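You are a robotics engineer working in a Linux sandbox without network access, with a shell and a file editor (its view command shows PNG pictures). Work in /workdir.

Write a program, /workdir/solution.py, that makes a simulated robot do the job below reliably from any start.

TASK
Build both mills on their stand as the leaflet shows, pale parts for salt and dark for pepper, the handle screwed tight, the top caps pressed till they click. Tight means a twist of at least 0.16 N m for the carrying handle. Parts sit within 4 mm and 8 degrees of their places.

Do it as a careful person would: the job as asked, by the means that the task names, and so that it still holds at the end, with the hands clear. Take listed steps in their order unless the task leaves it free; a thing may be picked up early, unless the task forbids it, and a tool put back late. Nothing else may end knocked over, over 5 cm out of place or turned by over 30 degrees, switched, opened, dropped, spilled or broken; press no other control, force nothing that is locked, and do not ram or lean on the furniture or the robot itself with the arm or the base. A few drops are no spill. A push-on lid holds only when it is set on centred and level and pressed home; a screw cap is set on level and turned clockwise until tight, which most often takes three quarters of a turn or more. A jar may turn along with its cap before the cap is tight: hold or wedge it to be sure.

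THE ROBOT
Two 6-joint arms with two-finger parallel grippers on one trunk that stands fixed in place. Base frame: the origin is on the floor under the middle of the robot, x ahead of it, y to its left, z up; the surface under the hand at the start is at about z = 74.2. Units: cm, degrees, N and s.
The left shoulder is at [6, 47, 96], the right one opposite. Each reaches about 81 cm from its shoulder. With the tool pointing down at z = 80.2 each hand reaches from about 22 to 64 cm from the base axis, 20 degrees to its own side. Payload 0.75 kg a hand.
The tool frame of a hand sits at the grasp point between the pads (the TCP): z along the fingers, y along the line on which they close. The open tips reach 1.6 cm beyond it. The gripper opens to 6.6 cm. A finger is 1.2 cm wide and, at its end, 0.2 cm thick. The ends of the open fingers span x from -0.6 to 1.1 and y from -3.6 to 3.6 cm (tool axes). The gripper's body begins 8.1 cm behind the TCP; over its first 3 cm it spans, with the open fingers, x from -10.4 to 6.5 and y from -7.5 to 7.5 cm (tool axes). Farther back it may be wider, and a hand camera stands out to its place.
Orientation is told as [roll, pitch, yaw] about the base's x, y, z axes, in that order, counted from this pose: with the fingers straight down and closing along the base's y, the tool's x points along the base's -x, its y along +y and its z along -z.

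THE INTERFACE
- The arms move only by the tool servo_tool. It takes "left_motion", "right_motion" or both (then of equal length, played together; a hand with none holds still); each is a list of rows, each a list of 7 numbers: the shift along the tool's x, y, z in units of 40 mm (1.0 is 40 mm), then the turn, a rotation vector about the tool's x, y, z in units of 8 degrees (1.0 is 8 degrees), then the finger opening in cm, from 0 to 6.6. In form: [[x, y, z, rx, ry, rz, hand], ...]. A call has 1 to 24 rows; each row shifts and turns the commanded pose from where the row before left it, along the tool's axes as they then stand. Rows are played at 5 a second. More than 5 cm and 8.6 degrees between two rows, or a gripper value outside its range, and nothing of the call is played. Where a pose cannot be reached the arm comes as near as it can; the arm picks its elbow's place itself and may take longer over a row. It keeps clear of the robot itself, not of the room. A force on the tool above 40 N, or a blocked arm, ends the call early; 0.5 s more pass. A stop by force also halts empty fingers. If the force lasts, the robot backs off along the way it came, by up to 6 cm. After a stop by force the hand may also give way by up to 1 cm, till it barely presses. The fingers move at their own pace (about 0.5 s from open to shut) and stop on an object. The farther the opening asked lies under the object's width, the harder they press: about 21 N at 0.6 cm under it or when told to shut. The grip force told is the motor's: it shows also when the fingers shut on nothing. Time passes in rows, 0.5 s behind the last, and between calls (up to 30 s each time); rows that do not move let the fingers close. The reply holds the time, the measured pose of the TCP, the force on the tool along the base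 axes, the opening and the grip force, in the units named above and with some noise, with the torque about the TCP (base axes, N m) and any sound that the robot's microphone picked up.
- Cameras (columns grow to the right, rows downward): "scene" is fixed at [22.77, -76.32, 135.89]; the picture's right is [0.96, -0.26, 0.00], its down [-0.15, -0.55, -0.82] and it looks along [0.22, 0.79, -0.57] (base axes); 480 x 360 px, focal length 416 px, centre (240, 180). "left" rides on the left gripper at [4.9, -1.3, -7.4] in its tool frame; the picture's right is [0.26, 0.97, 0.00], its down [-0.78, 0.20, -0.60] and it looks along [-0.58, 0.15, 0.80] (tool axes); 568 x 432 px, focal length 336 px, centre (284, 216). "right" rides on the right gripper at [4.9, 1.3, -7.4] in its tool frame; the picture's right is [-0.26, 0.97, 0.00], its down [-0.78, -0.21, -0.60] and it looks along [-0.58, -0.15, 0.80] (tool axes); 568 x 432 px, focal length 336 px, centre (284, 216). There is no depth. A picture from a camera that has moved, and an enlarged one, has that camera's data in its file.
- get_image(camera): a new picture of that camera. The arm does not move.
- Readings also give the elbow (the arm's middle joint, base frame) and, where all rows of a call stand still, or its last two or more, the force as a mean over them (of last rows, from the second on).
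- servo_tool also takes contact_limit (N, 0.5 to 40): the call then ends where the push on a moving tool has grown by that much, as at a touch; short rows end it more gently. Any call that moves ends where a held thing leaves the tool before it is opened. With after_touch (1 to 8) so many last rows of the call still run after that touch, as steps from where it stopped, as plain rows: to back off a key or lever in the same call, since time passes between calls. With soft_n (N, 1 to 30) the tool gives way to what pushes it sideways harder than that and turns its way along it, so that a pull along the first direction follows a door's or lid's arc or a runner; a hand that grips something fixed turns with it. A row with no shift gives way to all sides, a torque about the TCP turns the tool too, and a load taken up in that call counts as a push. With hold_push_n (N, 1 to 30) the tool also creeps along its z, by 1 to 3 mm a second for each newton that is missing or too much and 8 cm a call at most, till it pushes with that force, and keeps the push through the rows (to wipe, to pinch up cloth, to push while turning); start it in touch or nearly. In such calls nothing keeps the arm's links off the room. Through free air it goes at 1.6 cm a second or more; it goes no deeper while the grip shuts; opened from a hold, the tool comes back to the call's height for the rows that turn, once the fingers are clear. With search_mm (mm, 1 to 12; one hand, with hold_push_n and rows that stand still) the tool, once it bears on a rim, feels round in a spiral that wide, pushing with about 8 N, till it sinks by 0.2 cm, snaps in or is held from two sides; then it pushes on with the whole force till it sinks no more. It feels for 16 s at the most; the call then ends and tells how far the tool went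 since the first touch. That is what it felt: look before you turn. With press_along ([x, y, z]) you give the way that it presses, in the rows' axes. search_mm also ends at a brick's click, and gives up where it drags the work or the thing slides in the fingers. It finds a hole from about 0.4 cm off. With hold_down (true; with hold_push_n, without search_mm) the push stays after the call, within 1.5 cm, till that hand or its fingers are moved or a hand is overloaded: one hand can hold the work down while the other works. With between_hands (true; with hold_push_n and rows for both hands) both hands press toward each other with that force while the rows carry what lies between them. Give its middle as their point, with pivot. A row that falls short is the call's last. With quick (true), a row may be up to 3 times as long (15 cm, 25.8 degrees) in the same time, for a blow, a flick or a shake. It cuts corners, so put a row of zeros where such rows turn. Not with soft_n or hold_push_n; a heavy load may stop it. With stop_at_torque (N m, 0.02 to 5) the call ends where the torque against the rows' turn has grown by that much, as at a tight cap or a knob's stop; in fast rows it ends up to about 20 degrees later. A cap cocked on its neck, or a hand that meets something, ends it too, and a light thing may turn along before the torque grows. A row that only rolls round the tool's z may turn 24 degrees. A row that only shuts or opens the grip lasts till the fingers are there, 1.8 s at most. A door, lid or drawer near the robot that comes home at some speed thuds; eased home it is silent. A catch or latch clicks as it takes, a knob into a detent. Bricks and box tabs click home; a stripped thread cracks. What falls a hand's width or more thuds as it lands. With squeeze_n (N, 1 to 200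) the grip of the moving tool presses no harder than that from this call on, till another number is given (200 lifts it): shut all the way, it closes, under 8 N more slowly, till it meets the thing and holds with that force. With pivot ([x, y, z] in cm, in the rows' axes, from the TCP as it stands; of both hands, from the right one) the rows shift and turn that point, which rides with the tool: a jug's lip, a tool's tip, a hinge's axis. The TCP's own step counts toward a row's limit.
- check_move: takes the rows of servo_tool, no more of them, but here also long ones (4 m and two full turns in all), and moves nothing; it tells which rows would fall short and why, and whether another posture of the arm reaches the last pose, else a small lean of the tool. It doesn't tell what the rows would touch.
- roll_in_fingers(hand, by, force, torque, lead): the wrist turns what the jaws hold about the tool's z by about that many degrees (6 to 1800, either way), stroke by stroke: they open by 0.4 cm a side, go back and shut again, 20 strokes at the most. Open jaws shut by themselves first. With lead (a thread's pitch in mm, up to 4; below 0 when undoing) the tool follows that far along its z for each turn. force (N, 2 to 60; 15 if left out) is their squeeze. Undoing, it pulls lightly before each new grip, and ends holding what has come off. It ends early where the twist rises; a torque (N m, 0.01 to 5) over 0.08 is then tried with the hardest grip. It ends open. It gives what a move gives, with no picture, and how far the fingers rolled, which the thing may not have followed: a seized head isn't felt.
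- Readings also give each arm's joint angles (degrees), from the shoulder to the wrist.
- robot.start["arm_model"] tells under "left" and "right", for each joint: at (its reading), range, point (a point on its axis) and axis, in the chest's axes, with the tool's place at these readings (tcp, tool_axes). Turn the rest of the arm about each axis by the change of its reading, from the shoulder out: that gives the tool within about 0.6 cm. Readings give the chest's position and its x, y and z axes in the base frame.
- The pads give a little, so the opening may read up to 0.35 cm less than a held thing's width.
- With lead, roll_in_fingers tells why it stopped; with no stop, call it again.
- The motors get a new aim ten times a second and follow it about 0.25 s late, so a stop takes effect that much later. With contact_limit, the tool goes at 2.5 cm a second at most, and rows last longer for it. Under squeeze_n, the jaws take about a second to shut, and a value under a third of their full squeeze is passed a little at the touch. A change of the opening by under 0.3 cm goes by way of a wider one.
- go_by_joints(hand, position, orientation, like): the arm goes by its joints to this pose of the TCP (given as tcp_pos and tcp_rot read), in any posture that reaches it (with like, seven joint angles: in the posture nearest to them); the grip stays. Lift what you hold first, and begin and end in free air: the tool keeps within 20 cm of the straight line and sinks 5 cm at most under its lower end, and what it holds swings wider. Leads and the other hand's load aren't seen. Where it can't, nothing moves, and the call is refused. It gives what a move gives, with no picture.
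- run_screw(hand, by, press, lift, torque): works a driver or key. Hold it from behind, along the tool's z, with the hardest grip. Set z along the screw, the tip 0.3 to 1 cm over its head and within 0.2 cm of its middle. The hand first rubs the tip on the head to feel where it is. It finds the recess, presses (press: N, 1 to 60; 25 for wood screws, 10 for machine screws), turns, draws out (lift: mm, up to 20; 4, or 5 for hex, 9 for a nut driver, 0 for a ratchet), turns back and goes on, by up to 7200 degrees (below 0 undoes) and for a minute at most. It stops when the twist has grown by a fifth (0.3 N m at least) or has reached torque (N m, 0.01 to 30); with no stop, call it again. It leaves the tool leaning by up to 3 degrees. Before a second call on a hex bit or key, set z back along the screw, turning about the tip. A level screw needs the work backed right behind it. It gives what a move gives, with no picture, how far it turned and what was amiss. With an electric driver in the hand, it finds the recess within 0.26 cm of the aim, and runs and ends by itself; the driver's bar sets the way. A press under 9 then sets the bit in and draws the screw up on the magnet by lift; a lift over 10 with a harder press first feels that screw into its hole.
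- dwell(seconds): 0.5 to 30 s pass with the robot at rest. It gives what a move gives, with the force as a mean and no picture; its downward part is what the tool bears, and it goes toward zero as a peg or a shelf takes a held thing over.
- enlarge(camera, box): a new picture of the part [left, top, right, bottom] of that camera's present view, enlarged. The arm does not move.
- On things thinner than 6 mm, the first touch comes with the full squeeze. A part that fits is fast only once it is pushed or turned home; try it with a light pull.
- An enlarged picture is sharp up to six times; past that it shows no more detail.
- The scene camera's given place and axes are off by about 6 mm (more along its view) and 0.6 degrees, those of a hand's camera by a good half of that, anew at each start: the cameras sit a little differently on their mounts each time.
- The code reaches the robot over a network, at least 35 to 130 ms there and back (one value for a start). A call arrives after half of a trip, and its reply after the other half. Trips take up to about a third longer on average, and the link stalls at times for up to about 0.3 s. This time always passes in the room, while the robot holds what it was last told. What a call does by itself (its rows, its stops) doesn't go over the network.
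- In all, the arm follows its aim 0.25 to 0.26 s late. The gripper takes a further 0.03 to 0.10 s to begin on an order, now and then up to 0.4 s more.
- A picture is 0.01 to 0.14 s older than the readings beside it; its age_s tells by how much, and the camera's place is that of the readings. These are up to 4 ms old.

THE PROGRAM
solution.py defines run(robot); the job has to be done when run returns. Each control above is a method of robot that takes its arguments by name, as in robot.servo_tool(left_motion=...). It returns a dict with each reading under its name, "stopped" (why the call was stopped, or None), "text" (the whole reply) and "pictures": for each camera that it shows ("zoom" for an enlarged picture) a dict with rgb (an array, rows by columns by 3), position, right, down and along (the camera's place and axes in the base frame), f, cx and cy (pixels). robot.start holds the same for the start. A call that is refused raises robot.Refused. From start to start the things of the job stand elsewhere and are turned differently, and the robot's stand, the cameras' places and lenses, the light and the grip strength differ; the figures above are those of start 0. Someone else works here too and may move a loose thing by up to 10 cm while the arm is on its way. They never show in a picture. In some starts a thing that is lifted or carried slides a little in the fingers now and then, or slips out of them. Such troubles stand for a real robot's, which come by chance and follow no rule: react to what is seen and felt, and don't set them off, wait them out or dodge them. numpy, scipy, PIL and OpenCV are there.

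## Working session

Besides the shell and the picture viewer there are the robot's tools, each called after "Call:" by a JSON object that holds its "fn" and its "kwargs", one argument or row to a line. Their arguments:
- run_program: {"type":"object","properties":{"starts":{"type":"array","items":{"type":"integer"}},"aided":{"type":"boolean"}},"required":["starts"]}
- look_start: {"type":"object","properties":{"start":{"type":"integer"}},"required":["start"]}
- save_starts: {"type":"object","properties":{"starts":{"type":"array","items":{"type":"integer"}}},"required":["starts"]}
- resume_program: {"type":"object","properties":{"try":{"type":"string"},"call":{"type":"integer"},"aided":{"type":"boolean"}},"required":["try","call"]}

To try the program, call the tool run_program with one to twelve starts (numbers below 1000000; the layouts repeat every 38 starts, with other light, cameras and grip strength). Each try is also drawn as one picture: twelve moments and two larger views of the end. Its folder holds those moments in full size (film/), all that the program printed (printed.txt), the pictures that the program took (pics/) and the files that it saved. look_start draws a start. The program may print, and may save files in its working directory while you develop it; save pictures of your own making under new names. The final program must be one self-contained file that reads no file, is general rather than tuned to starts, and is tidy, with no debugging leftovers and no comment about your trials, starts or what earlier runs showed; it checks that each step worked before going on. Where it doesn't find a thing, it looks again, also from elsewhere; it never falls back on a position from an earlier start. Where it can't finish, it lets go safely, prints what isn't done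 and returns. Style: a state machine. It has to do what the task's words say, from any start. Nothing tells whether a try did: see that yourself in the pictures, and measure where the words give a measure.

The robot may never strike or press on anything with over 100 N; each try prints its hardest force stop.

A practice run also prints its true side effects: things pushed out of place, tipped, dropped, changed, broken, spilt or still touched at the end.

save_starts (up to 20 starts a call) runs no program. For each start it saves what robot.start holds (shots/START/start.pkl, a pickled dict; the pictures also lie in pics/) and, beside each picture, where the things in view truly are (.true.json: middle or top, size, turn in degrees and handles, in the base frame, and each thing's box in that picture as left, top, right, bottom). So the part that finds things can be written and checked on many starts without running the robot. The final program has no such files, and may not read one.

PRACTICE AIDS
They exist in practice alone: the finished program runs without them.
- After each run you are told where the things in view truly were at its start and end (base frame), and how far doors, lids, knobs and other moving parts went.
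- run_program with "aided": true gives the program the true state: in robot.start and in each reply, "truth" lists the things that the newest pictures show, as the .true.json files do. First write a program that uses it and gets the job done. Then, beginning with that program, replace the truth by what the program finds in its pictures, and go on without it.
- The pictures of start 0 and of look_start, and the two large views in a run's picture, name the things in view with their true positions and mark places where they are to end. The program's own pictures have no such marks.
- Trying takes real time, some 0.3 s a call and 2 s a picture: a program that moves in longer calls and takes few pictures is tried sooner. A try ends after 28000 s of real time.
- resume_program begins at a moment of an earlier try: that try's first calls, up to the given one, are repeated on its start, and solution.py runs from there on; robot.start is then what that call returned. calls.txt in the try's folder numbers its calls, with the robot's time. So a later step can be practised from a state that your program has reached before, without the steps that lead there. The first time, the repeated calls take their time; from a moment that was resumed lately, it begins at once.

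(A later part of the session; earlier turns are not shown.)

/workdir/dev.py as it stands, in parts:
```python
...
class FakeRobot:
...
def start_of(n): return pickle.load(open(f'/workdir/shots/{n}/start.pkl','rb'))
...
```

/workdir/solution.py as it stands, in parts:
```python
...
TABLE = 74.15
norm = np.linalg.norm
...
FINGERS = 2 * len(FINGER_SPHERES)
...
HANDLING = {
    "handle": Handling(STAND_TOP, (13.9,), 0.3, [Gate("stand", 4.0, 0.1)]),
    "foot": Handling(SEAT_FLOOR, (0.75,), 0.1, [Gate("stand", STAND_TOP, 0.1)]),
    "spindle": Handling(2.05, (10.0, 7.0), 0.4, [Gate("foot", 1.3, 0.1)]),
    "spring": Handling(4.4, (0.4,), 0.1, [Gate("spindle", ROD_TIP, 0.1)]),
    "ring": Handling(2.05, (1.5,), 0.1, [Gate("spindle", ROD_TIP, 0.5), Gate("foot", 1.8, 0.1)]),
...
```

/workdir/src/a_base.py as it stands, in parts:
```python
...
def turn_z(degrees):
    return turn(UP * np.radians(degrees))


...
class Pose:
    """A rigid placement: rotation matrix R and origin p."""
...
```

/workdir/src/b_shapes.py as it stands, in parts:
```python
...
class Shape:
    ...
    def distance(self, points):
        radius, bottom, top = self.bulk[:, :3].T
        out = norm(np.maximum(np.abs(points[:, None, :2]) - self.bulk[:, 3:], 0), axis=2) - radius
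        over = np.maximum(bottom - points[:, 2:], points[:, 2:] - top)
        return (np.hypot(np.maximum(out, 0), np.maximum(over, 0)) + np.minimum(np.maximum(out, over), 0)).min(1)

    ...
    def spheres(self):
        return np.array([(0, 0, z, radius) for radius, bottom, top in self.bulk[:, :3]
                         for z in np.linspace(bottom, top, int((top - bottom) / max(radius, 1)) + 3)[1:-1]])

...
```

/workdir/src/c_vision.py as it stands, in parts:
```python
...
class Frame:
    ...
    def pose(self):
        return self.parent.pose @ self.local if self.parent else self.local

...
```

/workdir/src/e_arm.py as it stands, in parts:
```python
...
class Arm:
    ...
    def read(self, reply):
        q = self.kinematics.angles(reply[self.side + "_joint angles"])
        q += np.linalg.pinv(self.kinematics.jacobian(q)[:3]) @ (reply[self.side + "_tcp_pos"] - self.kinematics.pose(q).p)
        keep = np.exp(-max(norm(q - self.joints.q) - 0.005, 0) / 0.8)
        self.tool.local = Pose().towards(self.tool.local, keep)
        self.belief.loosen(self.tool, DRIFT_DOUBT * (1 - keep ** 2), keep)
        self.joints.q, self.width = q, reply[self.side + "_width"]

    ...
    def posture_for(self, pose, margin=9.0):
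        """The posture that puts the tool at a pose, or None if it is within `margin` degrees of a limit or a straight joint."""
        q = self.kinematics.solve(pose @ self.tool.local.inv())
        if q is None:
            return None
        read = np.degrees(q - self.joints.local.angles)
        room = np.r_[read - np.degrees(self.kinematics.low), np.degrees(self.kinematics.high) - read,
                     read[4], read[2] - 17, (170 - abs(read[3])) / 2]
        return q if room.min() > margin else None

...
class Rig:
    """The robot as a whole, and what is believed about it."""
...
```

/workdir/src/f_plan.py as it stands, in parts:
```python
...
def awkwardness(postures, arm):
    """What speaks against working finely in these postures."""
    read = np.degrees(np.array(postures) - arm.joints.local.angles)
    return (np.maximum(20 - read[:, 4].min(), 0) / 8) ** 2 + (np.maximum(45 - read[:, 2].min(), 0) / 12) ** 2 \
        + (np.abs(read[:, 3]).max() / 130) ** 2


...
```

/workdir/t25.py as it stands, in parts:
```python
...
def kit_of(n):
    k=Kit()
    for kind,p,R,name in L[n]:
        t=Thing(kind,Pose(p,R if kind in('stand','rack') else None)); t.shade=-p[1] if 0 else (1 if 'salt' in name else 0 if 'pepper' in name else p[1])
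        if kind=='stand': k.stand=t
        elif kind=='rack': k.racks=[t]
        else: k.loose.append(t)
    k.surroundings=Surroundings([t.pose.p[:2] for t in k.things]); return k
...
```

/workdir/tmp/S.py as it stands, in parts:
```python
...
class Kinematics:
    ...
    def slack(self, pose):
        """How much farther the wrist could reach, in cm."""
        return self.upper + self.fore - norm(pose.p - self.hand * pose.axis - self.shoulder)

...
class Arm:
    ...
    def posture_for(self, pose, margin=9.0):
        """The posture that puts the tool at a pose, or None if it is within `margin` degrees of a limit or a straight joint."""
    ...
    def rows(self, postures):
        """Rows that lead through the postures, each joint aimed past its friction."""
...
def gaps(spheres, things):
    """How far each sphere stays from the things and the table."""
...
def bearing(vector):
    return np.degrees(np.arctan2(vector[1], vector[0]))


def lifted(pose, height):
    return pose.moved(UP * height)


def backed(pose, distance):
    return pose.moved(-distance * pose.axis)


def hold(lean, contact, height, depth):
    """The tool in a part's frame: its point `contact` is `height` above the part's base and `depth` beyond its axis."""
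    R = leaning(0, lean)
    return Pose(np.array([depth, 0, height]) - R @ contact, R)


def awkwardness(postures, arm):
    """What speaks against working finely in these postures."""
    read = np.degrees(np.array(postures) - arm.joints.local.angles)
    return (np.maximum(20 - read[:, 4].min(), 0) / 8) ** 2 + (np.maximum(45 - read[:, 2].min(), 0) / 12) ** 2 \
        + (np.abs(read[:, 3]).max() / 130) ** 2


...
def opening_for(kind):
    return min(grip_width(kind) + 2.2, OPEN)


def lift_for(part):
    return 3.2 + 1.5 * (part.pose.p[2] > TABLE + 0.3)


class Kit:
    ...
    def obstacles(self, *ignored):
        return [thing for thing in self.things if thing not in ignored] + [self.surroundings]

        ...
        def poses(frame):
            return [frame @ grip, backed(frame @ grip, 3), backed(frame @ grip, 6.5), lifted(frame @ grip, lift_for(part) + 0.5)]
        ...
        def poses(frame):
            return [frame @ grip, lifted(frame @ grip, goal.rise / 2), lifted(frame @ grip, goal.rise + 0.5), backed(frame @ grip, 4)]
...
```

```bash
cd /workdir && cat t22.py t25.py t20.py exp/debug.py exp/r5.py exp/r6.py exp/aided.py dbg.py dev.py build.py
```

```text
from t20 import *
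def calibrated(d):
    job,pics,TR=replay(d); B=job.belief
    f=search(pics[:4],'stand',[Pose(UP*TABLE,turn_z(y)) for y in range(-105,-74,3)],np.array([[36,-18],[60,18]]))
    st=f[0].thing; B.loosen(st,deviations(1.5,.03,.1,2)); things=[st]
    for arm in job.arms:
        own=[p for p in pics if p.camera is arm.camera]
        B.fit([Picture(dict(rgb=np.max([s.rgb for s in own],0),f=own[0].f,cx=own[0].centre[0]+.5,cy=own[0].centre[1]+.5),arm.camera)],[Thing('open fingers',Pose(),arm.tool)])
    def recall():
        for p in pics: job.rig.note(p.readings); B.fit([p],things)
        sv=B.saved()
        for p in pics: job.rig.note(p.readings); B.fit([p],things); p.pose=p.camera.pose; B.restore(sv)
    recall()
    finds=[f for kind in HANDLING for f in search(pics,kind,[Pose(UP*(TABLE+(RACK_FLOOR if kind=='spindle' else 0)))],WORK_AREA,[st])]
    used=[];left=[]
    for s,t in sorted(finds,key=lambda f:-f.score):
        if has_room(t,things):
            if sum(o.kind==t.kind for o in things)<(1 if t.kind=='handle' else 2): things.append(t); B.loosen(t,standing(t.kind,.2)); used.append((s,t))
            else: left.append((s,t))
    recall()
    print(d,'weakest',[('%.2f'%s,t.kind,near(TR,t)) for s,t in used[-3:]],'best left',[('%.2f'%s,t.kind,near(TR,t)) for s,t in left[:2]])
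    print('  ',[near(TR,t) for t in things],[(t.kind,round(float(shade(pics,t)),2),round(t.pose.p[1])) for t in things if t.kind in('ring','head','spindle')])
    for p in pics: p.ridges={}
    return job,pics,things,TR
if __name__=='__main__':
    for d in sys.argv[1:]:
        job,pics,things,TR=calibrated(d)
        pickle.dump(([(p.rgb,p.f,p.centre,p.pose,p.blind) for p in pics],[(t.kind,t.pose) for t in things],TR),open('tmp/cal_%s.pkl'%d.split('start')[1],'wb'))
from dev import *
import time
L={**pickle.load(open('tmp/lay0.pkl','rb')),**pickle.load(open('tmp/lay1.pkl','rb'))}
def kit_of(n):
    k=Kit()
    for kind,p,R,name in L[n]:
        t=Thing(kind,Pose(p,R if kind in('stand','rack') else None)); t.shade=-p[1] if 0 else (1 if 'salt' in name else 0 if 'pepper' in name else p[1])
        if kind=='stand': k.stand=t
        elif kind=='rack': k.racks=[t]
        else: k.loose.append(t)
    k.surroundings=Surroundings([t.pose.p[:2] for t in k.things]); return k
if __name__=='__main__':
  for n in eval(sys.argv[1]):
    rig=Rig(FakeRobot(start_of(n))); k=k0=kit_of(n); out=[]; t0=time.time()
    while k.todo:
        s=k.todo[0]; part=k.part_for(s)
        if part:
            p=k.plan_step(rig.arms,3)
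            if p.cost>3.5: out.append('%s%s(%.0f,%.0f)=%.0f'%(s.kind,(s.mill or ' ')[0],*part.pose.p[:2],p.cost))
        k=k.after_step()
    t1=time.time(); e=k0.errands(rig.arms) if len(sys.argv)>2 else {}
    print(n,*out,'|',*['%s(%.0f,%.0f)@%s'%(p.kind,*p.pose.p[:2],s.kind+(s.mill or ' ')[0]) for p,s in e.items()],'%.0f %.0fs'%(t1-t0,time.time()-t1),flush=True)
from dev import *
import time
def replay(d):
    start,RAW,TR=pickle.load(open(d+'/raw.pkl','rb')); job=Job(FakeRobot(start)); rig=job.rig; pics=[]
    cams={v:k for k,v in rig.cameras.items()}
    for name,reply,data in RAW:
        rig.note(reply); p=Picture(data,cams[name],reply)
        for a in rig.arms: a.cover(p)
        pics.append(p)
    return job,pics,TR
def near(TR,t):
    b=min(TR,key=lambda x:norm((x['centre']-t.middle)[:2])); d=norm((b['centre']-t.middle)[:2])
    return '%s%.1f'%(b['name'].split()[-1][:4],d) if d<2.5 else '(%.0f,%.0f)'%tuple(t.middle[:2])
if __name__=='__main__':
  for d in sys.argv[1:]:
    job,pics,TR=replay(d); t0=time.time(); B=job.belief
    f=search(pics[:4],'stand',[Pose(UP*TABLE,turn_z(y)) for y in range(-105,-74,3)],np.array([[36,-18],[60,18]]))
    print(d,len(TR),[('%.2f'%s,near(TR,t),round(bearing(t.pose.R[:,0]))) for s,t in f[:4]],[t['yaw'] for t in TR if 'stand' in t['name']],'%.1f s'%(time.time()-t0))
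    st=f[0].thing; B.loosen(st,deviations(1.5,.03,.1,2)); B.fit(pics[:4],[st])
    for arm in job.arms:
        own=[p for p in pics if p.camera is arm.camera]
        B.fit([Picture(dict(rgb=np.max([s.rgb for s in own],0),f=own[0].f,cx=own[0].centre[0]+.5,cy=own[0].centre[1]+.5),arm.camera)],[Thing('open fingers',Pose(),arm.tool)])
    for p in pics[4:]:
        job.rig.note(p.readings); B.fit([p],[st]); p.pose=p.camera.pose
    sv=B.saved()
    for p in pics:
        job.rig.note(p.readings); B.fit([p],[st]); p.pose=p.camera.pose; B.restore(sv)
    print(' stand',['%.2f(%d)'%(o.support(),len(o)) for o in (Outline(p,st) for p in pics)],near(TR,st))
    for kind in HANDLING:
        t0=time.time(); f=search(pics,kind,[Pose(UP*(TABLE+(RACK_FLOOR if kind=='spindle' else 0)))],WORK_AREA,[st])
        print('  %8s'%kind,' '.join('%.2f %-9s'%(s,near(TR,t)) for s,t in f),'%.1f s'%(time.time()-t0))
import glob, pickle, builtins, os, time, traceback, sys
np.set_printoptions(precision=2,suppress=True,linewidth=200)
_out=open('out.txt','w')
def log(*a): builtins.print(*a,file=_out,flush=True)
class Spy:
    def __init__(s,robot): s.__dict__.update(robot=robot,start=robot.start,Refused=robot.Refused,n=0,last=None,truth=robot.start.get('truth'),moves=[])
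    def __getattr__(s,name):
        def call(**k):
            r=getattr(s.robot,name)(**k); s.n+=1; s.last=r
            if r.get('truth'): s.truth=r['truth']
            extra=[l for l in r['text'].split('\n') if l and not l.startswith(('left','right','t:','chest','stop'))] if name not in('get_image','enlarge') else []
            if r.get('stopped') or extra: log('   !!',s.n,name,r.get('stopped'),[e[:200] for e in extra if not e.startswith('truth')])
            return r
        return call
def overlay(pic,things):
    im=pic.rgb.copy(); im[pic.blind>0,2]=np.minimum(im[pic.blind>0,2].astype(int)+35,255)
    for t in things:
        for u in Outline(pic,t,things,7.0).uv: cv2.circle(im,tuple(int(v) for v in np.round(u*8)),7,(255,0,0),-1,cv2.LINE_AA,3)
    return im if pic.camera.parent is None else im[::-1,::-1]
def truth_of(job,thing):
    c=[t for t in job.rig.robot.truth or [] if t['name'].split()[-1]==thing.kind]
    if not c: return ''
    t=min(c,key=lambda t:norm(t['centre']-thing.middle)); return 'true %s tilt %s err %s'%(t['centre'],t['tilt'],thing.middle-t['centre'])
os.makedirs('ov',exist_ok=True); os.makedirs('ck',exist_ok=True)
_observe=Job.observe
def observe(self,pictures,*a,**k):
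    part=getattr(self,'part',None); n=self.rig.robot.n; b=part.pose if part else None
    if DUMP: checkpoint(self,'obs',pictures)
    r=_observe(self,pictures,*a,**k)
    for i,p in enumerate(pictures):
        cv2.imwrite('ov/%04d_%d.jpg'%(n,i),overlay(p,self.things)[:,:,::-1])
    if part:
        show=[part]+([t for t in self.mill() if t is not part][-3:] if self.todo and part.parent else [])
        log('   see',n,*['%s:%s'%(t.kind,'/'.join('%.2f(%d)'%(o.support(),len(o)) for o in (Outline(p,t,self.things) for p in pictures))) for t in show],'moved',part.pose.p-b.p,'tilt %.1f'%np.degrees(np.arccos(min(1,part.pose.axis[2]))),truth_of(self,part))
    return r
Job.observe=observe
_settle=Rig.settle
def settle(self,arm,goal,point=np.zeros(3),**k):
    n=self.robot.n; e0=arm.tool.pose.out(point)-goal.out(point); r=_settle(self,arm,goal,point,**k)
    log('   settle',n,'+%d'%(self.robot.n-n),e0,'->',arm.tool.pose.out(point)-goal.out(point),np.degrees(arm.tool.pose.minus(goal)[3:]),r); return r
Rig.settle=settle
_play=Rig.play
def play(self,arm,postures,**k):
    q0,a0=arm.joints.q,arm.aim; r=_play(self,arm,postures,**k)
    self.robot.moves.append((arm.side,self.robot.n,q0,a0,np.array(postures)-arm.joints.local.angles,arm.joints.q,arm.aim,self.reply['t']))
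    if VERBOSE: log('      play',self.robot.n,arm.side[0],len(postures),'err',arm.joints.pose.p-arm.kinematics.pose(postures[-1]).p,np.degrees(arm.posture-postures[-1]),'F',self.reply[arm.side+'_ft_force'],'M',self.reply[arm.side+'_ft_torque'],'w',arm.width,self.reply[arm.side+'_grasp_force'])
    return r
Rig.play=play
VERBOSE=True; DUMP=False
class Pick(pickle.Pickler):
    def persistent_id(s,o): return 'robot' if isinstance(o,Spy) else None
    def reducer_override(s,o):
        if isinstance(o,type) and globals().get(o.__name__) is o and o.__module__!='builtins' and not o.__module__.startswith(('scipy','collections','itertools')): return eval,('__import__("builtins").NS["%s"]'%o.__name__,)
        return NotImplemented
builtins.NS=globals()
def checkpoint(job,name,extra=None):
    with open('ck/%04d_%s.pkl'%(job.rig.robot.n,name),'wb') as f: Pick(f).dump((job,name,job.rig.robot.n,extra))
def restore(path,spy):
    u=pickle.Unpickler(open(path,'rb')); u.persistent_load=lambda _:spy
    job,name,n,extra=u.load(); spy.n=n; spy.start=pickle.load(open(glob.glob(os.path.dirname(path)+'/../raw.pkl')[0],'rb'))[0]; return job,getattr(job,name)
def drive(job,state,stop=lambda job,state:False):
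    t0=time.time()
    try:
        while state and not stop(job,state):
            log(job.rig.robot.n,state.__name__,job.todo[0][:] if job.todo else '','t=%.0f real=%.0f cpu=%.0f'%(job.rig.reply['t'],time.time()-t0,time.process_time()))
            checkpoint(job,state.__name__); name=state.__name__; state=job.advance(state) if hasattr(job,'advance') else state()
            if name=='choose' and hasattr(job,'grip'): log('   plan',job.arm.side,job.part.kind,job.part.pose.p,'lean %.0f heading %.0f'%(np.degrees(np.arccos(-job.grip.axis[2])),bearing(job.facing[:,0])))
    except Exception: log(traceback.format_exc()); builtins.print(traceback.format_exc()[-300:])
    pickle.dump(job.rig.robot.moves,open('moves.pkl','wb'))
def tr(job):
    return [(t['name'].split()[-1],t['centre'],t['tilt']) for t in job.rig.robot.truth or [] if t['name'].split()[-1] in('cap','head','spindle') and norm((t['centre']-job.seat())[:2])<3]
def rep(self,tag):
    arm=self.arm; log('REP',tag,'tip',arm.tool.pose.out(FINGERTIP)-self.seat(),'F',self.rig.reply[arm.side+'_ft_force'],'w',arm.width,tr(self))
_release=Job.release
def release(self):
    arm=self.arm; rep(self,'before'); self.rig.look(self.rig.other(arm).camera,self.seat(),4)
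    for d in (0.8,1.4,2.0,2.6):
        self.rig.play(arm,line(arm,self.upright(self.seat()-UP*d),0.4)[-3:],touching=True); rep(self,'press %.1f'%d)
    self.rig.look(self.rig.other(arm).camera,self.seat(),4)
    self.rig.play(arm,line(arm,self.upright(self.seat()+UP*0.3),0.4)[-2:],touching=True); rep(self,'eased')
    return _release(self)
Job.release=release
def finish(self):
    pass
def inspect(self):
    arm=self.arm; self.rig.grip(arm,0); R=arm.tool.pose.R; tip=np.array([0.9,0,1.6])
    top=self.part.top; at=lambda z: Pose(top+UP*z-R@tip,R)
    self.rig.play(arm,line(arm,at(2))); self.observe([self.rig.look(arm.camera),self.rig.look(self.rig.other(arm).camera,top,4)]); top=self.part.top
    self.rig.rest(); self.rig.settle(arm,at(0.4),tip); rep(self,'above')
    for f in (8,16,24,30):
        r=self.rig.note(self.rig.robot.servo_tool(**{arm.side+'_motion':[[0.]*7]*6},hold_push_n=f,press_along=(R.T@-UP).tolist())); rep(self,'push %d'%f); log(r['stopped'])
        self.rig.look(self.rig.other(arm).camera,top,4)
    arm.aim=arm.joints.q.copy(); self.rig.play(arm,line(arm,at(4))); rep(self,'off')
    self.rig.look(self.rig.other(arm).camera,top,4)
Job.inspect=inspect
def run(robot):
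    job,state=restore('/workdir/runs/014_start0/ck/0445_choose.pkl',Spy(robot)); job.todo=[Step('cap','pepper')]
    drive(job,state)
def rep(self,tag):
    r=self.rig.reply
    arm=self.arm; log('REP',tag,'tip',arm.tool.pose.out(FINGERTIP)-self.seat(),'F',self.rig.reply[arm.side+'_ft_force'],'w',arm.width,tr(self),[k for k in r if not k.startswith(('left_','right_'))],[l[:150] for l in r['text'].split('\n') if not l.startswith(('left_','right_','chest','truth'))])
def thread(self):
    arm=self.arm; w=self.rig.other(arm)
    for d in (0.7,0.3,0,-0.4,-0.8,-1.2,-1.6,-2.0,-2.6):
        self.rig.play(arm,line(arm,self.upright(self.seat()+UP*d),0.4)[-2:],touching=True); rep(self,'press %.1f'%d); self.rig.look(w.camera,self.seat(),3)
    self.rig.grip(arm,3.5); rep(self,'open'); self.rig.look(w.camera,self.seat(),3)
    self.rig.play(arm,line(arm,lifted(arm.tool.pose,3))); rep(self,'off'); self.rig.look(w.camera,self.seat(),3)
Job.thread=thread
VIEWS=((40,8,-45,50),(35,24,-75,60),(50,24,-90,60),(45,8,-90,60),(33,10,-15,80),(40,16,30,60),(50,24,60,60))
def survey(self):
    RAW=[]; TR={}
    def learn():
        for t in self.rig.robot.truth:
            k=t['name'].split()[-1]; TR[t['name'],tuple(t['centre'])]=t
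            if k in SHAPES and not any(o.kind==k and norm(o.middle-t['centre'])<1.5 for o in self.things):
                z=t['centre'][2]-SHAPES[k].height/2
                th=Thing(k,Pose([*t['centre'][:2],TABLE if z<TABLE+.3 else TABLE+RACK_FLOOR],turn_z(t['yaw'])))
                th.mill={'salt':'salt','pepper':'pepper'}.get(t['name'].split()[0]); self.things.append(th); self.belief.loosen(th,standing(k))
                if k=='stand': self.stand=th
                if t['name']=='pepper spindle':
                    th=Thing('rack',Pose([*t['centre'][:2],TABLE],turn_z(t['yaw']))); self.things.append(th); self.belief.loosen(th,standing('rack',.2))
    def snap(camera,*a):
        r=self.rig.reply; p=self.rig.look(camera,*a); learn()
        RAW.append((self.rig.cameras[camera],{k:v for k,v in r.items() if k!='pictures'},dict(rgb=p.rgb,f=p.f,cx=p.centre[0]+.5,cy=p.centre[1]+.5))); return p
    learn()
    for arm in self.arms: self.go_home(arm)
    self.observe([snap(self.rig.scene,np.array([x,y,TABLE+3]),14) for x in (36,58) for y in (-20,18)])
    for arm in self.arms:
        shots=[]; g=arm.sign
        for x,y,h,sl in VIEWS:
            self.go(arm,viewing(arm,np.array([x,y*g,TABLE]),h*g,sl,38)); shots.append(snap(arm.camera)); self.observe(shots[-1:])
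        pic=Picture(dict(rgb=np.max([s.rgb for s in shots],0),f=shots[0].f,cx=shots[0].centre[0]+.5,cy=shots[0].centre[1]+.5),arm.camera)
        fingers=Thing('open fingers',Pose(),arm.tool); b=arm.camera.local.p; self.belief.fit([pic],[fingers])
        log('fingers',Outline(pic,fingers).support(),b,arm.camera.local.p,np.degrees(arm.joints.local.angles))
        self.go_home(arm)
    pickle.dump((self.rig.robot.start,RAW,list(TR.values())),open('raw.pkl','wb'))
    log([(t.kind,t.pose.p) for t in self.things])
    return self.choose
Job.survey=survey
import sys,pickle,builtins,os
from dev import *
import S
builtins.NS=vars(S)
def load(path):
    u=pickle.Unpickler(open(path,'rb')); u.persistent_load=lambda _:None
    return u.load()
import pickle, numpy as np, cv2, json
from scipy.spatial.transform import Rotation as Rot
from PIL import Image
def camR(p): return np.array([p['right'],p['down'],p['along']]).T
def proj(p,X,R=None,C=None):
    R=camR(p) if R is None else R; C=p['position'] if C is None else C
    Q=(np.asarray(X,float)-C)@R
    return np.stack([p['cx']+p['f']*Q[...,0]/Q[...,2],p['cy']+p['f']*Q[...,1]/Q[...,2]],-1),Q[...,2]
def circ(c,r,z,n=48):
    a=np.linspace(0,2*np.pi,n,endpoint=False); return np.stack([c[0]+r*np.cos(a),c[1]+r*np.sin(a),z+0*a],1)
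def tile(ims,out,cols):
    h=max(i.shape[0] for i in ims); w=max(i.shape[1] for i in ims); rows=(len(ims)+cols-1)//cols
    M=np.zeros((h*rows,w*cols,3),np.uint8)
    for k,i in enumerate(ims):
        if i.ndim==2: i=np.dstack([i]*3)
        M[(k//cols)*h:(k//cols)*h+i.shape[0],(k%cols)*w:(k%cols)*w+i.shape[1]]=i
    Image.fromarray(M).save(out)
def loadpic(path):
    p=json.load(open(path.replace('.png','.json')))
    p={k:(np.array(v) if isinstance(v,list) else v) for k,v in p.items()}
    p['rgb']=np.array(Image.open(path).convert('RGB')); return p
import build
open('/workdir/tmp/S.py','w').write(build.source())
import sys; sys.path.insert(0,'/workdir/tmp')
import S
from S import *
np.set_printoptions(precision=2,suppress=True,linewidth=160)
def truth_things(T):
    out=[]
    for t in T:
        k=t['name'].split()[-1]; c=t['centre']; h=SHAPES[k].height
        z=c[2]-h/2
        if abs(z-TABLE)<0.11 and t['foot_top_z'][0]>74.05: z=TABLE
        th=Thing(k,Pose([c[0],c[1],z],turn_z(t['yaw']))); th.name=t['name']; th.tilt=t['tilt']; out.append(th)
    return out
class FakeRobot:
    def __init__(s,start): s.start=start
def start_of(n): return pickle.load(open(f'/workdir/shots/{n}/start.pkl','rb'))
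def prior(kind): return deviations(0.1,0.03,2 if kind=='head' else 0.15,0.4 if kind in('stand','rack') else 0.01)
def cam_pose(p):
    u,_,v=np.linalg.svd(camR(p)); return Pose(p['position'],u@v)
def draw(pic,things,scale=1,others=(),flip=False,col=(255,0,0),spacing=5.0):
    im=cv2.resize(pic.rgb,None,fx=scale,fy=scale,interpolation=cv2.INTER_CUBIC)
    b=cv2.resize(pic.blind,None,fx=scale,fy=scale,interpolation=cv2.INTER_NEAREST)>0
    im[b,2]=np.minimum(im[b,2].astype(int)+50,255)
    for t in things:
        o=Outline(pic,t,list(things)+list(others),spacing)
        for u in o.uv: cv2.circle(im,tuple(int(v) for v in np.round(((u+0.5)*scale-0.5)*8)),6,col,-1,cv2.LINE_AA,3)
    return np.ascontiguousarray(im[::-1,::-1]) if flip else im
def finger_mask(rgb):
    m=(rgb.max(2)<48).astype(np.uint8); m=cv2.morphologyEx(m,cv2.MORPH_OPEN,np.ones((9,9),np.uint8))
    n,l=cv2.connectedComponents(m); keep=[k for k in set(l[-1])|set(l[:,0])|set(l[:,-1]) if k]
    return cv2.dilate(np.isin(l,keep).astype(np.uint8),np.ones((9,9),np.uint8))
R0=np.diag([-1.,1,-1])
def tcp_of(r,s): return Pose(r[s+'_tcp_pos'],Rot.from_euler('xyz',r[s+'_tcp_rot'],degrees=True).as_matrix()@R0)
import glob
def layout(n):
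    T={}
    for f in glob.glob(f'/workdir/shots/{n%38}/pics/*.true.json'):
        j=json.load(open(f)); j=j if isinstance(j,list) else j.get('things',j)
        for t in j: T[t['name'],tuple(t['centre'])]=t
    return [t for t in T.values()]
import glob,sys
def source(extra=(),upto='z'):
    return ''.join(open(f).read() for f in sorted(glob.glob('/workdir/src/*.py')) if f.split('/')[-1][0]<=upto)+''.join('\n\n'+open(f).read() for f in extra)
if __name__=='__main__':
    open('/workdir/solution.py','w').write(source(sys.argv[1:]))
```

```bash
cd /workdir && cat exp/r3.py exp/r4.py
```

```text
def tr(job):
    return [(t['name'].split()[-1],t['centre'],t['yaw'],t['tilt']) for t in job.rig.robot.truth or [] if t['name'].split()[-1] in('stand','handle')]
def sweep(job,arm,grip,base):
    ahead=bearing(base-arm.kinematics.shoulder); others=[t for t in job.things if t is not job.part]
    ok=[h for h in range(-55,56,5) if rate(arm,[Pose(base+UP*u,turn_z(ahead+h))@grip for u in (0,4.5)],others,[],5.0)<2.5]
    runs=np.split(ok,np.where(np.diff(ok)>5)[0]+1) if ok else [[0]]
    r=max(runs,key=len); return ahead+r[0],ahead+r[-1]
def choose(self):
    self.part=part=[t for t in self.loose if t.kind=='handle'][0]; seat=self.seat(); best=np.inf; self.rise=3.1
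    for arm,lean in product(self.arms,range(15,70,5)):
        grip=hold(lean,13.9,0.3)
        picking, frame = best_turn(arm, Pose(part.pose.p), lambda f: [f @ grip, backed(f @ grip, 3), backed(f @ grip, 6.5), lifted(f @ grip, 5)], self.things, [part], 5.2)
        if picking<best:
            lo,hi=sweep(self,arm,grip,seat); cost=picking+(110-(hi-lo))/15+lean/100
            if cost<best: best, self.arm, self.grip, self.facing = cost, arm, grip, frame.R
    return self.approach
Job.choose=choose
def carry(self):
    arm, part = self.arm, self.part
    self.lo,self.hi=sweep(self,arm,part.local.inv(),self.seat()); log('sweep',self.lo,self.hi)
    self.facing, self.gates, self.misses = turn_z((self.hi+self.lo)/2), list(HANDLING[part.kind].gates), 0
    self.go(arm, self.upright(self.seat() + UP * (self.rise + 0.5)))
    return self.align
Job.carry=carry
_thread=Job.thread
def thread(self):
    g=self.gate_point(); p0=self.part.pose.p-g; r=_thread(self); log('   THREAD',p0,'->',self.part.pose.p-g,r.__name__,tr(self)); return r
Job.thread=thread
def release(self):
    self.total=0; self.at=(self.hi+self.lo)/2; self.yaw0=[t[2] for t in tr(self) if t[0]=='stand'][0]
    self.belief.loosen(self.part,deviations(.1,.1,1,1)); self.observe([self.rig.look(self.rig.other(self.arm).camera,self.axis_point(self.stand,4),6)])
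    return self.screw
Job.release=release
def screw(self):
    part,arm=self.part,self.arm; w=self.rig.other(arm); grip=self.grip
    def rep(tag): log(tag,'base',(arm.tool.pose@grip.inv()).p-self.seat(),'F',self.rig.reply[arm.side+'_ft_force'],'M',self.rig.reply[arm.side+'_ft_torque'],'w',arm.width,tr(self))
    def arc(a,b,pace,z): return [arm.posture_for(Pose(self.seat()+UP*z,turn_z(h))@grip,3) for h in np.linspace(a,b,int(abs(a-b)/pace)+2)[1:]]
    hs=np.linspace(self.at,self.lo,3); z=0.4-self.total/3000
    for a,b in zip(hs,hs[1:]):
        self.rig.play(arm,arc(a,b,5,z-0.3),touching=True); self.total+=a-b; rep('turn %d'%self.total)
        yaw=[t[2] for t in tr(self) if t[0]=='stand']
        if yaw and abs(yaw[0]-self.yaw0)>10: self.total=9999; break
    self.rig.grip(arm,5.0); arm.held=None
    self.belief.loosen(self.stand,deviations(.1,.001,.01,2)); self.rig.look(w.camera,self.axis_point(self.stand,4),5); self.observe([self.rig.look(w.camera)])
    if self.total>2000:
        self.rig.play(arm,line(arm,backed(arm.tool.pose,4))); return None
    self.rig.rest()
    self.rig.play(arm,arc(b,self.hi,7,z)); self.rig.settle(arm,Pose(self.seat()+UP*z,turn_z(self.hi))@grip,across=0.15,height=0.3); self.at=self.hi
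    self.rig.grip(arm,0); rep('shut')
    return self.screw
Job.screw=screw
def run(robot):
    job=Job(Spy(robot)); job.todo=STEPS[:1]
    drive(job,job.survey)
def screw(self):
    part,arm=self.part,self.arm; R=self.grip.R; grip=Pose(UP*15-R@[0.3,0,-0.6],R); seat=self.seat()
    def rep(tag): log(tag,'base',(arm.tool.pose@grip.inv()).p-seat,'F',self.rig.reply[arm.side+'_ft_force'],'M',self.rig.reply[arm.side+'_ft_torque'],'w',arm.width,tr(self))
    def arc(a,b,pace,z): return [arm.posture_for(Pose(seat+UP*z,turn_z(h))@grip,3) for h in np.linspace(a,b,int(abs(a-b)/pace)+2)[1:]]
    self.rig.grip(arm,5.0); at=self.hi
    for stroke in range(3):
        self.rig.play(arm,arc(at,self.hi,7,0)); self.rig.settle(arm,Pose(seat,turn_z(self.hi))@grip,across=0.12,height=0.3)
        self.rig.grip(arm,0); rep('shut')
        hs=np.linspace(self.hi,self.lo,11)
        for k,(a,b) in enumerate(zip(hs,hs[1:])):
            self.rig.play(arm,arc(a,b,4,-PRESS),touching=True); rep('turn %d.%d'%(stroke,k)); at=b
            if stroke==2 and k==3: break
            if stroke==1 and k==7: break
        self.rig.grip(arm,5.0); rep('open')
Job.screw=screw
```

```bash
cd /workdir && (OMP_NUM_THREADS=1 timeout 550 python3 t25.py '[2,3,7,12,15,17,18]' e > tmp/e0.txt 2>&1 & sleep 3; OMP_NUM_THREADS=1 timeout 550 python3 t25.py '[19,20,28,29,30,34,37]' e > tmp/e1.txt 2>&1; wait); cat tmp/e0.txt tmp/e1.txt
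```

```text
2 ringp(31,22)=inf | ring(31,22)@springp 1 2s
3 springs(65,-11)=inf | 1 1s
7 rings(64,16)=6 capp(54,11)=inf | ring(64,16)@rings cap(54,11)@springs 2 5s
12 spindles(66,-0)=inf capp(57,-13)=inf | cap(57,-13)@handle  1 4s
15 capp(34,22)=inf | cap(34,22)@springp 1 6s
17 spindlep(63,1)=inf | spindle(63,1)@handle  2 1s
18 springs(67,16)=inf | 1 1s
19 capp(56,-13)=inf | cap(56,-13)@handle  1 5s
20 handle (63,-1)=4 spindlep(62,5)=inf | spindle(62,5)@handle  2 2s
28 springp(57,-9)=inf | spring(57,-9)@handle  1 3s
29 spindles(66,-0)=inf capp(36,24)=inf | cap(36,24)@springp 1 6s
30 springp(63,-28)=inf | spring(63,-28)@springp 1 5s
34 springs(64,5)=inf | 1 1s
37 capp(57,6)=inf | cap(57,6)@handle  1 2s
```

```bash
cd /workdir && cat > t26.py <<'EOF'
from t25 import *
def diag(n,kind,xy):
    rig=Rig(FakeRobot(start_of(n))); k=kit_of(n)
    part=min([t for t in k.loose if t.kind==kind],key=lambda t:norm(t.pose.p[:2]-xy))
    print('==',n,kind,part.pose.p,'stand',k.stand.pose.p,[ (t.kind,t.pose.p[:2].round()) for t in k.things if t is not part and norm((t.pose.p-part.pose.p)[:2])<16])
    h=HANDLING[kind]; rows=[]
    for arm in rig.arms:
      for height in h.heights:
        for lean in range(20,91,5):
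            grip=hold(lean,h.contact,height,h.depth)
            ahead=bearing(part.pose.p-arm.kinematics.shoulder)
            for ch in range(-60,61,5):
                f=Pose(part.pose.p,turn_z(ahead+ch)); poses=[f@grip,backed(f@grip,3),backed(f@grip,6.5),lifted(f@grip,lift_for(part)+.5)]
                qs=[arm.posture_for(p) for p in poses]
                if any(q is None for q in qs): continue
                sp=np.array([arm.spheres(q,opening_for(kind)) for q in qs])
                per={t.kind+'%.0f,%.0f'%tuple(t.pose.p[:2]) if hasattr(t,'kind') else 'ramp':(t.distance(sp[:,FINGERS:].reshape(-1,4)[:,:3])-sp[:,FINGERS:].reshape(-1,4)[:,3]).min() for t in k.obstacles()}
                per['table']=(sp[:,FINGERS:,2]-sp[:,FINGERS:,3]).min()-TABLE
                w=min(per,key=per.get); fi=gaps(sp[:,:FINGERS],k.obstacles(part)).min()
                rows.append((min(per[w]-.35,fi-.1),arm.side,height,lean,ch,w,round(per[w],2),round(fi,2),round(arm.kinematics.slack(poses[0]),1),round(awkwardness(qs,arm),1)))
    for r in sorted(rows,reverse=True)[:5]: print('  ',r[1:])
    if not rows: print('   unreachable')
if __name__=='__main__':
  for a in [(3,'spring',(65,-11)),(12,'spindle',(66,0)),(18,'spring',(67,16)),(29,'spindle',(66,0)),(34,'spring',(64,5))]: diag(*a)
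EOF
python3 t26.py
```

```text
== 3 spring [ 65.34 -10.54  74.11] stand [49.21 -5.48 74.16] [('rack', array([60., -6.])), ('spindle', array([60.,  0.])), ('spindle', array([60., -6.])), ('barrel', array([ 60., -23.]))]
   ('right', 0.8, 55, -15, 'barrel60,-23', np.float64(-0.21), np.float64(0.03), np.float64(6.6), np.float64(0.9))
   ('right', 0.4, 55, -15, 'stand49,-5', np.float64(-0.33), np.float64(-0.34), np.float64(6.6), np.float64(0.9))
   ('right', 0.8, 45, 5, 'barrel60,-23', np.float64(-0.37), np.float64(0.46), np.float64(5.1), np.float64(1.0))
   ('right', 0.8, 45, 0, 'barrel60,-23', np.float64(-0.45), np.float64(0.51), np.float64(5.2), np.float64(1.4))
   ('right', 0.8, 45, -5, 'barrel60,-23', np.float64(-0.48), np.float64(0.52), np.float64(5.1), np.float64(1.0))
== 12 spindle [65.72 -0.19 74.7 ] stand [48.2  -5.41 74.17] [('rack', array([66., -6.])), ('barrel', array([60., 12.])), ('spindle', array([66., -6.])), ('handle', array([57., -4.])), ('cap', array([ 57., -13.]))]
   unreachable
== 18 spring [66.81 15.75 74.  ] stand [49.22 -5.51 74.15] [('barrel', array([61., 12.])), ('head', array([53., 18.]))]
   ('left', 0.8, 40, -15, 'ramp', np.float64(-0.76), np.float64(-1.02), np.float64(4.5), np.float64(0.1))
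   ('left', 0.8, 45, -10, 'ramp', np.float64(-1.06), np.float64(-1.17), np.float64(6.1), np.float64(0.7))
   ('left', 0.8, 40, -5, 'ramp', np.float64(-0.2), np.float64(-1.41), np.float64(5.0), np.float64(0.0))
   ('left', 0.8, 40, -10, 'ramp', np.float64(-0.51), np.float64(-1.41), np.float64(4.8), np.float64(0.0))
   ('left', 0.4, 40, -10, 'ramp', np.float64(-0.75), np.float64(-1.49), np.float64(4.8), np.float64(0.0))
== 29 spindle [65.77 -0.38 74.69] stand [47.6  -6.93 74.15] [('rack', array([66., -6.])), ('barrel', array([61.,  8.])), ('spindle', array([66., -6.])), ('handle', array([59., -3.]))]
   unreachable
== 34 spring [63.52  4.74 74.15] stand [50.41 -6.55 74.16] [('rack', array([60., -7.])), ('spindle', array([60., -1.])), ('barrel', array([64., 11.])), ('spindle', array([60., -7.]))]
   unreachable
```

```bash
cd /workdir && cat > t27.py <<'EOF'
from t25 import *
for n in (0,12,29,34,3,18):
    rig=Rig(FakeRobot(start_of(n))); print(n,[a.kinematics.shoulder for a in rig.arms],rig.arms[0].kinematics.upper,rig.arms[0].kinematics.fore,rig.arms[0].kinematics.hand,np.degrees(rig.arms[0].kinematics.low),np.degrees(rig.arms[0].kinematics.high))
for n,kind,p in((12,'spindle',[65.72,-0.19,74.7]),(34,'spring',[63.52,4.74,74.15])):
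  rig=Rig(FakeRobot(start_of(n))); h=HANDLING[kind]; p=np.array(p)
  for arm in rig.arms:
    for lean in range(30,91,10):
        grip=hold(lean,h.contact,h.heights[0],h.depth); f=Pose(p,turn_z(bearing(p-arm.kinematics.shoulder)))
        poses=[f@grip,backed(f@grip,6.5),lifted(f@grip,5)]
        print(n,arm.side,lean,[None if q is None else np.degrees(q).round().astype(int).tolist() for q in map(arm.kinematics.solve,poses)])
EOF
python3 t27.py
```

```text
0 [array([ 5.99, 47.  , 96.  ]), array([  5.99, -47.  ,  96.  ])] 30.588040146436317 29.994572842432678 19.971054053304247 [-175. -104.    2. -175. -105. -175.] [175.  70. 178. 175. 126. 175.]
12 [array([ 6.  , 47.  , 96.01]), array([  6.  , -47.  ,  96.01])] 30.588762642513018 30.00047666287987 19.97168495645773 [-175. -104.    2. -175. -105. -175.] [175.  70. 178. 175. 126. 175.]
29 [array([ 6., 47., 96.]), array([  6., -47.,  96.])] 30.591758694131983 29.990868610295372 19.971514714713056 [-175. -104.    2. -175. -105. -175.] [175.  70. 178. 175. 126. 175.]
34 [array([ 6.  , 47.  , 95.99]), array([  6.  , -47.  ,  95.99])] 30.582944593351375 30.00176328151397 19.972288301544218 [-175. -104.    2. -175. -105. -175.] [175.  70. 178. 175. 126. 175.]
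3 [array([ 6.01, 46.99, 95.98]), array([  6.01, -47.01,  95.98])] 30.581151057473292 29.995803039758748 19.971514714713052 [-175. -104.    2. -175. -105. -175.] [175.  70. 178. 175. 126. 175.]
18 [array([ 6.01, 47.  , 96.01]), array([  6.01, -47.  ,  96.01])] 30.58462031806182 29.996109747765626 19.971775083852712 [-175. -104.    2. -175. -105. -175.] [175.  70. 178. 175. 126. 175.]
12 left 30 [None, None, None]
12 left 40 [None, [-38, 62, 24, 0, 54, 0], None]
12 left 50 [None, [-38, 49, 55, 0, 25, 0], None]
12 left 60 [[-38, 63, 43, 0, 14, 0], [-38, 46, 70, 0, 4, 0], [-38, 59, 41, 0, 20, 0]]
12 left 70 [[-38, 61, 53, 180, 4, -180], [-38, 46, 78, 180, 15, -180], [-38, 56, 53, 0, 1, 0]]
12 left 80 [[-38, 63, 57, -180, 20, 180], [-38, 50, 82, -180, 32, 180], [-38, 57, 59, -180, 16, 180]]
12 left 90 [[-38, 67, 57, -180, 34, -180], [-38, 56, 82, 180, 48, -180], [-38, 60, 60, -180, 30, -180]]
12 right 30 [None, None, None]
12 right 40 [None, [38, 60, 27, 0, 52, 0], None]
12 right 50 [[38, 72, 18, 0, 40, 0], [38, 49, 57, 0, 25, 0], None]
12 right 60 [[38, 62, 44, 0, 14, 0], [38, 45, 71, 0, 4, 0], [38, 58, 43, 0, 19, 0]]
12 right 70 [[38, 61, 54, 180, 5, -180], [38, 46, 79, 180, 15, 180], [38, 55, 54, 0, 0, 0]]
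12 right 80 [[38, 62, 58, -180, 20, 180], [38, 50, 83, 180, 33, -180], [38, 56, 60, -180, 16, 180]]
12 right 90 [[38, 66, 58, 180, 34, -180], [38, 56, 82, 180, 48, -180], [38, 60, 61, 180, 31, -180]]
34 left 30 [None, [-36, 60, 42, 0, 48, 0], None]
34 left 40 [[-36, 68, 41, 0, 31, 0], [-36, 52, 64, 0, 24, 0], [-36, 63, 42, 0, 35, 0]]
34 left 50 [[-36, 64, 56, 0, 10, 0], [-36, 49, 78, 0, 3, 0], [-36, 58, 58, 0, 15, 0]]
34 left 60 [[-36, 63, 64, -180, 7, 180], [-36, 50, 86, -180, 16, 180], [-36, 56, 67, -180, 3, 180]]
34 left 70 [[-36, 65, 68, 180, 23, 180], [-36, 53, 90, 180, 33, 180], [-36, 58, 72, 180, 20, 180]]
34 left 80 [[-36, 69, 69, -180, 37, 180], [-36, 59, 90, -180, 50, 180], [-36, 61, 74, -180, 35, 180]]
34 left 90 [[-36, 74, 65, -180, 50, 180], [-36, 67, 87, -180, 63, 180], [-36, 66, 72, -180, 48, 180]]
34 right 30 [None, None, None]
34 right 40 [None, [42, 72, 24, 0, 44, 0], None]
34 right 50 [None, [42, 61, 53, 0, 16, 0], None]
34 right 60 [[42, 81, 26, 0, 13, 0], [42, 59, 65, 180, 4, -180], [42, 72, 33, 0, 14, 0]]
34 right 70 [[42, 79, 37, 180, 6, -180], [42, 61, 71, 180, 22, -180], [42, 70, 44, 180, 5, -180]]
34 right 80 [[42, 82, 39, 180, 21, -180], [42, 66, 72, 180, 38, -180], [42, 73, 47, 180, 20, -180]]
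34 right 90 [[42, 88, 33, 180, 31, -180], [42, 73, 67, 180, 51, -180], [42, 78, 45, 180, 32, -180]]
```

```bash
cd /workdir && python3 - <<'EOF'
import re
s=open('src/e_arm.py').read()
s=s.replace("""        room = np.r_[read - np.degrees(self.kinematics.low), np.degrees(self.kinematics.high) - read,
                     read[4], read[2] - 17, (170 - abs(read[3])) / 2]""","""        room = np.r_[read - np.degrees(self.kinematics.low), (np.degrees(self.kinematics.high) - read) * [1, 3, 1, 1, 1, 1],
                     read[4], read[2] - 17, (170 - abs(read[3])) / 2]""")
open('src/e_arm.py','w').write(s)
s=open('src/f_plan.py').read()
s=s.replace("""        + (np.abs(read[:, 3]).max() / 130) ** 2""","""        + (np.maximum(read[:, 1].max() - 60, 0) / 7) ** 2 + (np.abs(read[:, 3]).max() / 130) ** 2""")
open('src/f_plan.py','w').write(s)
EOF
(OMP_NUM_THREADS=1 timeout 550 python3 t25.py 'range(19)' e > tmp/e0.txt 2>&1 & sleep 3; OMP_NUM_THREADS=1 timeout 550 python3 t25.py 'range(19,38)' e > tmp/e1.txt 2>&1; wait); cat tmp/e0.txt tmp/e1.txt; python3 t26.py
```

```text
0 | 1 1s
1 | 1 1s
2 ringp(31,22)=6 | ring(31,22)@springp 1 2s
3 springs(65,-11)=7 | spring(65,-11)@springs 1 2s
4 | 2 1s
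5 | 1 1s
6 | 1 1s
7 rings(64,16)=6 capp(54,11)=inf | ring(64,16)@rings cap(54,11)@springs 2 6s
8 | 1 1s
9 spindlep(63,4)=5 | spindle(63,4)@handle  1 2s
10 | 1 1s
11 | 2 1s
12 capp(57,-13)=4 | 2 1s
13 | 1 1s
14 | 1 1s
15 capp(34,22)=inf | cap(34,22)@springp 2 8s
16 caps(57,17)=4 | 2 1s
17 | 2 1s
18 springs(67,16)=inf | 1 2s
19 capp(56,-13)=inf | cap(56,-13)@handle  1 7s
20 handle (63,-1)=4 | 2 1s
21 | 1 1s
22 handle (63,1)=5 | 2 1s
23 spindlep(63,8)=5 | 2 1s
24 | 1 1s
25 | 1 1s
26 springs(34,-23)=4 | 2 1s
27 | 1 1s
28 springp(57,-9)=inf | spring(57,-9)@spindlep 1 4s
29 capp(36,24)=inf | cap(36,24)@springp 2 7s
30 springp(63,-28)=inf | spring(63,-28)@springp 2 7s
31 | 1 1s
32 springp(65,-35)=4 | 2 1s
33 capp(70,-5)=inf | 2 1s
34 springs(64,5)=inf | 1 2s
35 | 1 1s
36 capp(35,24)=inf | cap(35,24)@footp 2 7s
37 capp(57,6)=inf | cap(57,6)@handle  2 4s
== 3 spring [ 65.34 -10.54  74.11] stand [49.21 -5.48 74.16] [('rack', array([60., -6.])), ('spindle', array([60.,  0.])), ('spindle', array([60., -6.])), ('barrel', array([ 60., -23.]))]
   ('right', 0.8, 40, 15, 'barrel60,-23', np.float64(1.29), np.float64(0.59), np.float64(3.3), np.float64(0.4))
   ('right', 0.8, 40, 20, 'barrel60,-23', np.float64(1.34), np.float64(0.58), np.float64(2.9), np.float64(0.6))
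   ('right', 0.8, 40, 10, 'spindle60,-6', np.float64(0.81), np.float64(0.61), np.float64(3.6), np.float64(0.2))
   ('right', 0.8, 45, 20, 'barrel60,-23', np.float64(0.74), np.float64(0.41), np.float64(4.1), np.float64(0.3))
   ('right', 0.4, 40, 10, 'barrel60,-23', np.float64(0.77), np.float64(0.34), np.float64(3.6), np.float64(0.3))
== 12 spindle [65.72 -0.19 74.7 ] stand [48.2  -5.41 74.17] [('rack', array([66., -6.])), ('barrel', array([60., 12.])), ('spindle', array([66., -6.])), ('handle', array([57., -4.])), ('cap', array([ 57., -13.]))]
   ('left', 10.0, 65, -20, 'barrel60,12', np.float64(2.64), np.float64(3.83), np.float64(1.7), np.float64(1.7))
   ('left', 10.0, 65, -15, 'handle57,-4', np.float64(2.4), np.float64(3.31), np.float64(2.4), np.float64(0.9))
   ('left', 10.0, 60, -15, 'handle57,-4', np.float64(2.2), np.float64(3.13), np.float64(1.5), np.float64(1.8))
   ('left', 10.0, 70, -15, 'barrel60,12', np.float64(2.13), np.float64(3.5), np.float64(3.0), np.float64(1.1))
   ('left', 10.0, 75, -10, 'barrel60,12', np.float64(2.07), np.float64(3.11), np.float64(4.0), np.float64(1.9))
== 18 spring [66.81 15.75 74.  ] stand [49.22 -5.51 74.15] [('barrel', array([61., 12.])), ('head', array([53., 18.]))]
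   ('left', 0.8, 35, -25, 'ramp', np.float64(-0.44), np.float64(-0.61), np.float64(2.3), np.float64(0.8))
   ('left', 0.8, 35, -20, 'ramp', np.float64(-0.34), np.float64(-0.89), np.float64(2.8), np.float64(0.4))
   ('left', 0.4, 35, -20, 'ramp', np.float64(-0.58), np.float64(-0.9), np.float64(2.8), np.float64(0.5))
   ('left', 0.4, 35, -25, 'ramp', np.float64(-0.68), np.float64(-0.61), np.float64(2.3), np.float64(0.9))
   ('left', 0.8, 40, -15, 'ramp', np.float64(-0.76), np.float64(-1.02), np.float64(4.5), np.float64(0.1))
== 29 spindle [65.77 -0.38 74.69] stand [47.6  -6.93 74.15] [('rack', array([66., -6.])), ('barrel', array([61.,  8.])), ('spindle', array([66., -6.])), ('handle', array([59., -3.]))]
   ('left', 10.0, 65, -15, 'barrel61,8', np.float64(2.41), np.float64(1.88), np.float64(2.2), np.float64(1.1))
   ('left', 10.0, 60, -15, 'handle59,-3', np.float64(2.38), np.float64(1.57), np.float64(1.3), np.float64(2.2))
   ('left', 10.0, 70, -10, 'barrel61,8', np.float64(1.68), np.float64(1.64), np.float64(3.4), np.float64(2.0))
   ('left', 10.0, 65, -10, 'handle59,-3', np.float64(2.14), np.float64(1.39), np.float64(2.6), np.float64(1.7))
   ('left', 10.0, 70, -15, 'barrel61,8', np.float64(1.48), np.float64(2.08), np.float64(2.9), np.float64(1.2))
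== 34 spring [63.52  4.74 74.15] stand [50.41 -6.55 74.16] [('rack', array([60., -7.])), ('spindle', array([60., -1.])), ('barrel', array([64., 11.])), ('spindle', array([60., -7.]))]
   ('left', 0.8, 60, 20, 'stand50,-7', np.float64(0.44), np.float64(-0.26), np.float64(5.0), np.float64(1.2))
   ('left', 0.4, 60, 20, 'table', np.float64(0.13), np.float64(-0.34), np.float64(5.0), np.float64(1.4))
   ('left', 0.8, 55, 20, 'stand50,-7', np.float64(0.48), np.float64(-0.53), np.float64(4.3), np.float64(1.0))
   ('left', 0.4, 55, 20, 'stand50,-7', np.float64(0.41), np.float64(-0.53), np.float64(4.3), np.float64(1.1))
   ('left', 0.8, 65, 20, 'table', np.float64(-0.4), np.float64(-0.6), np.float64(5.6), np.float64(1.5))
```

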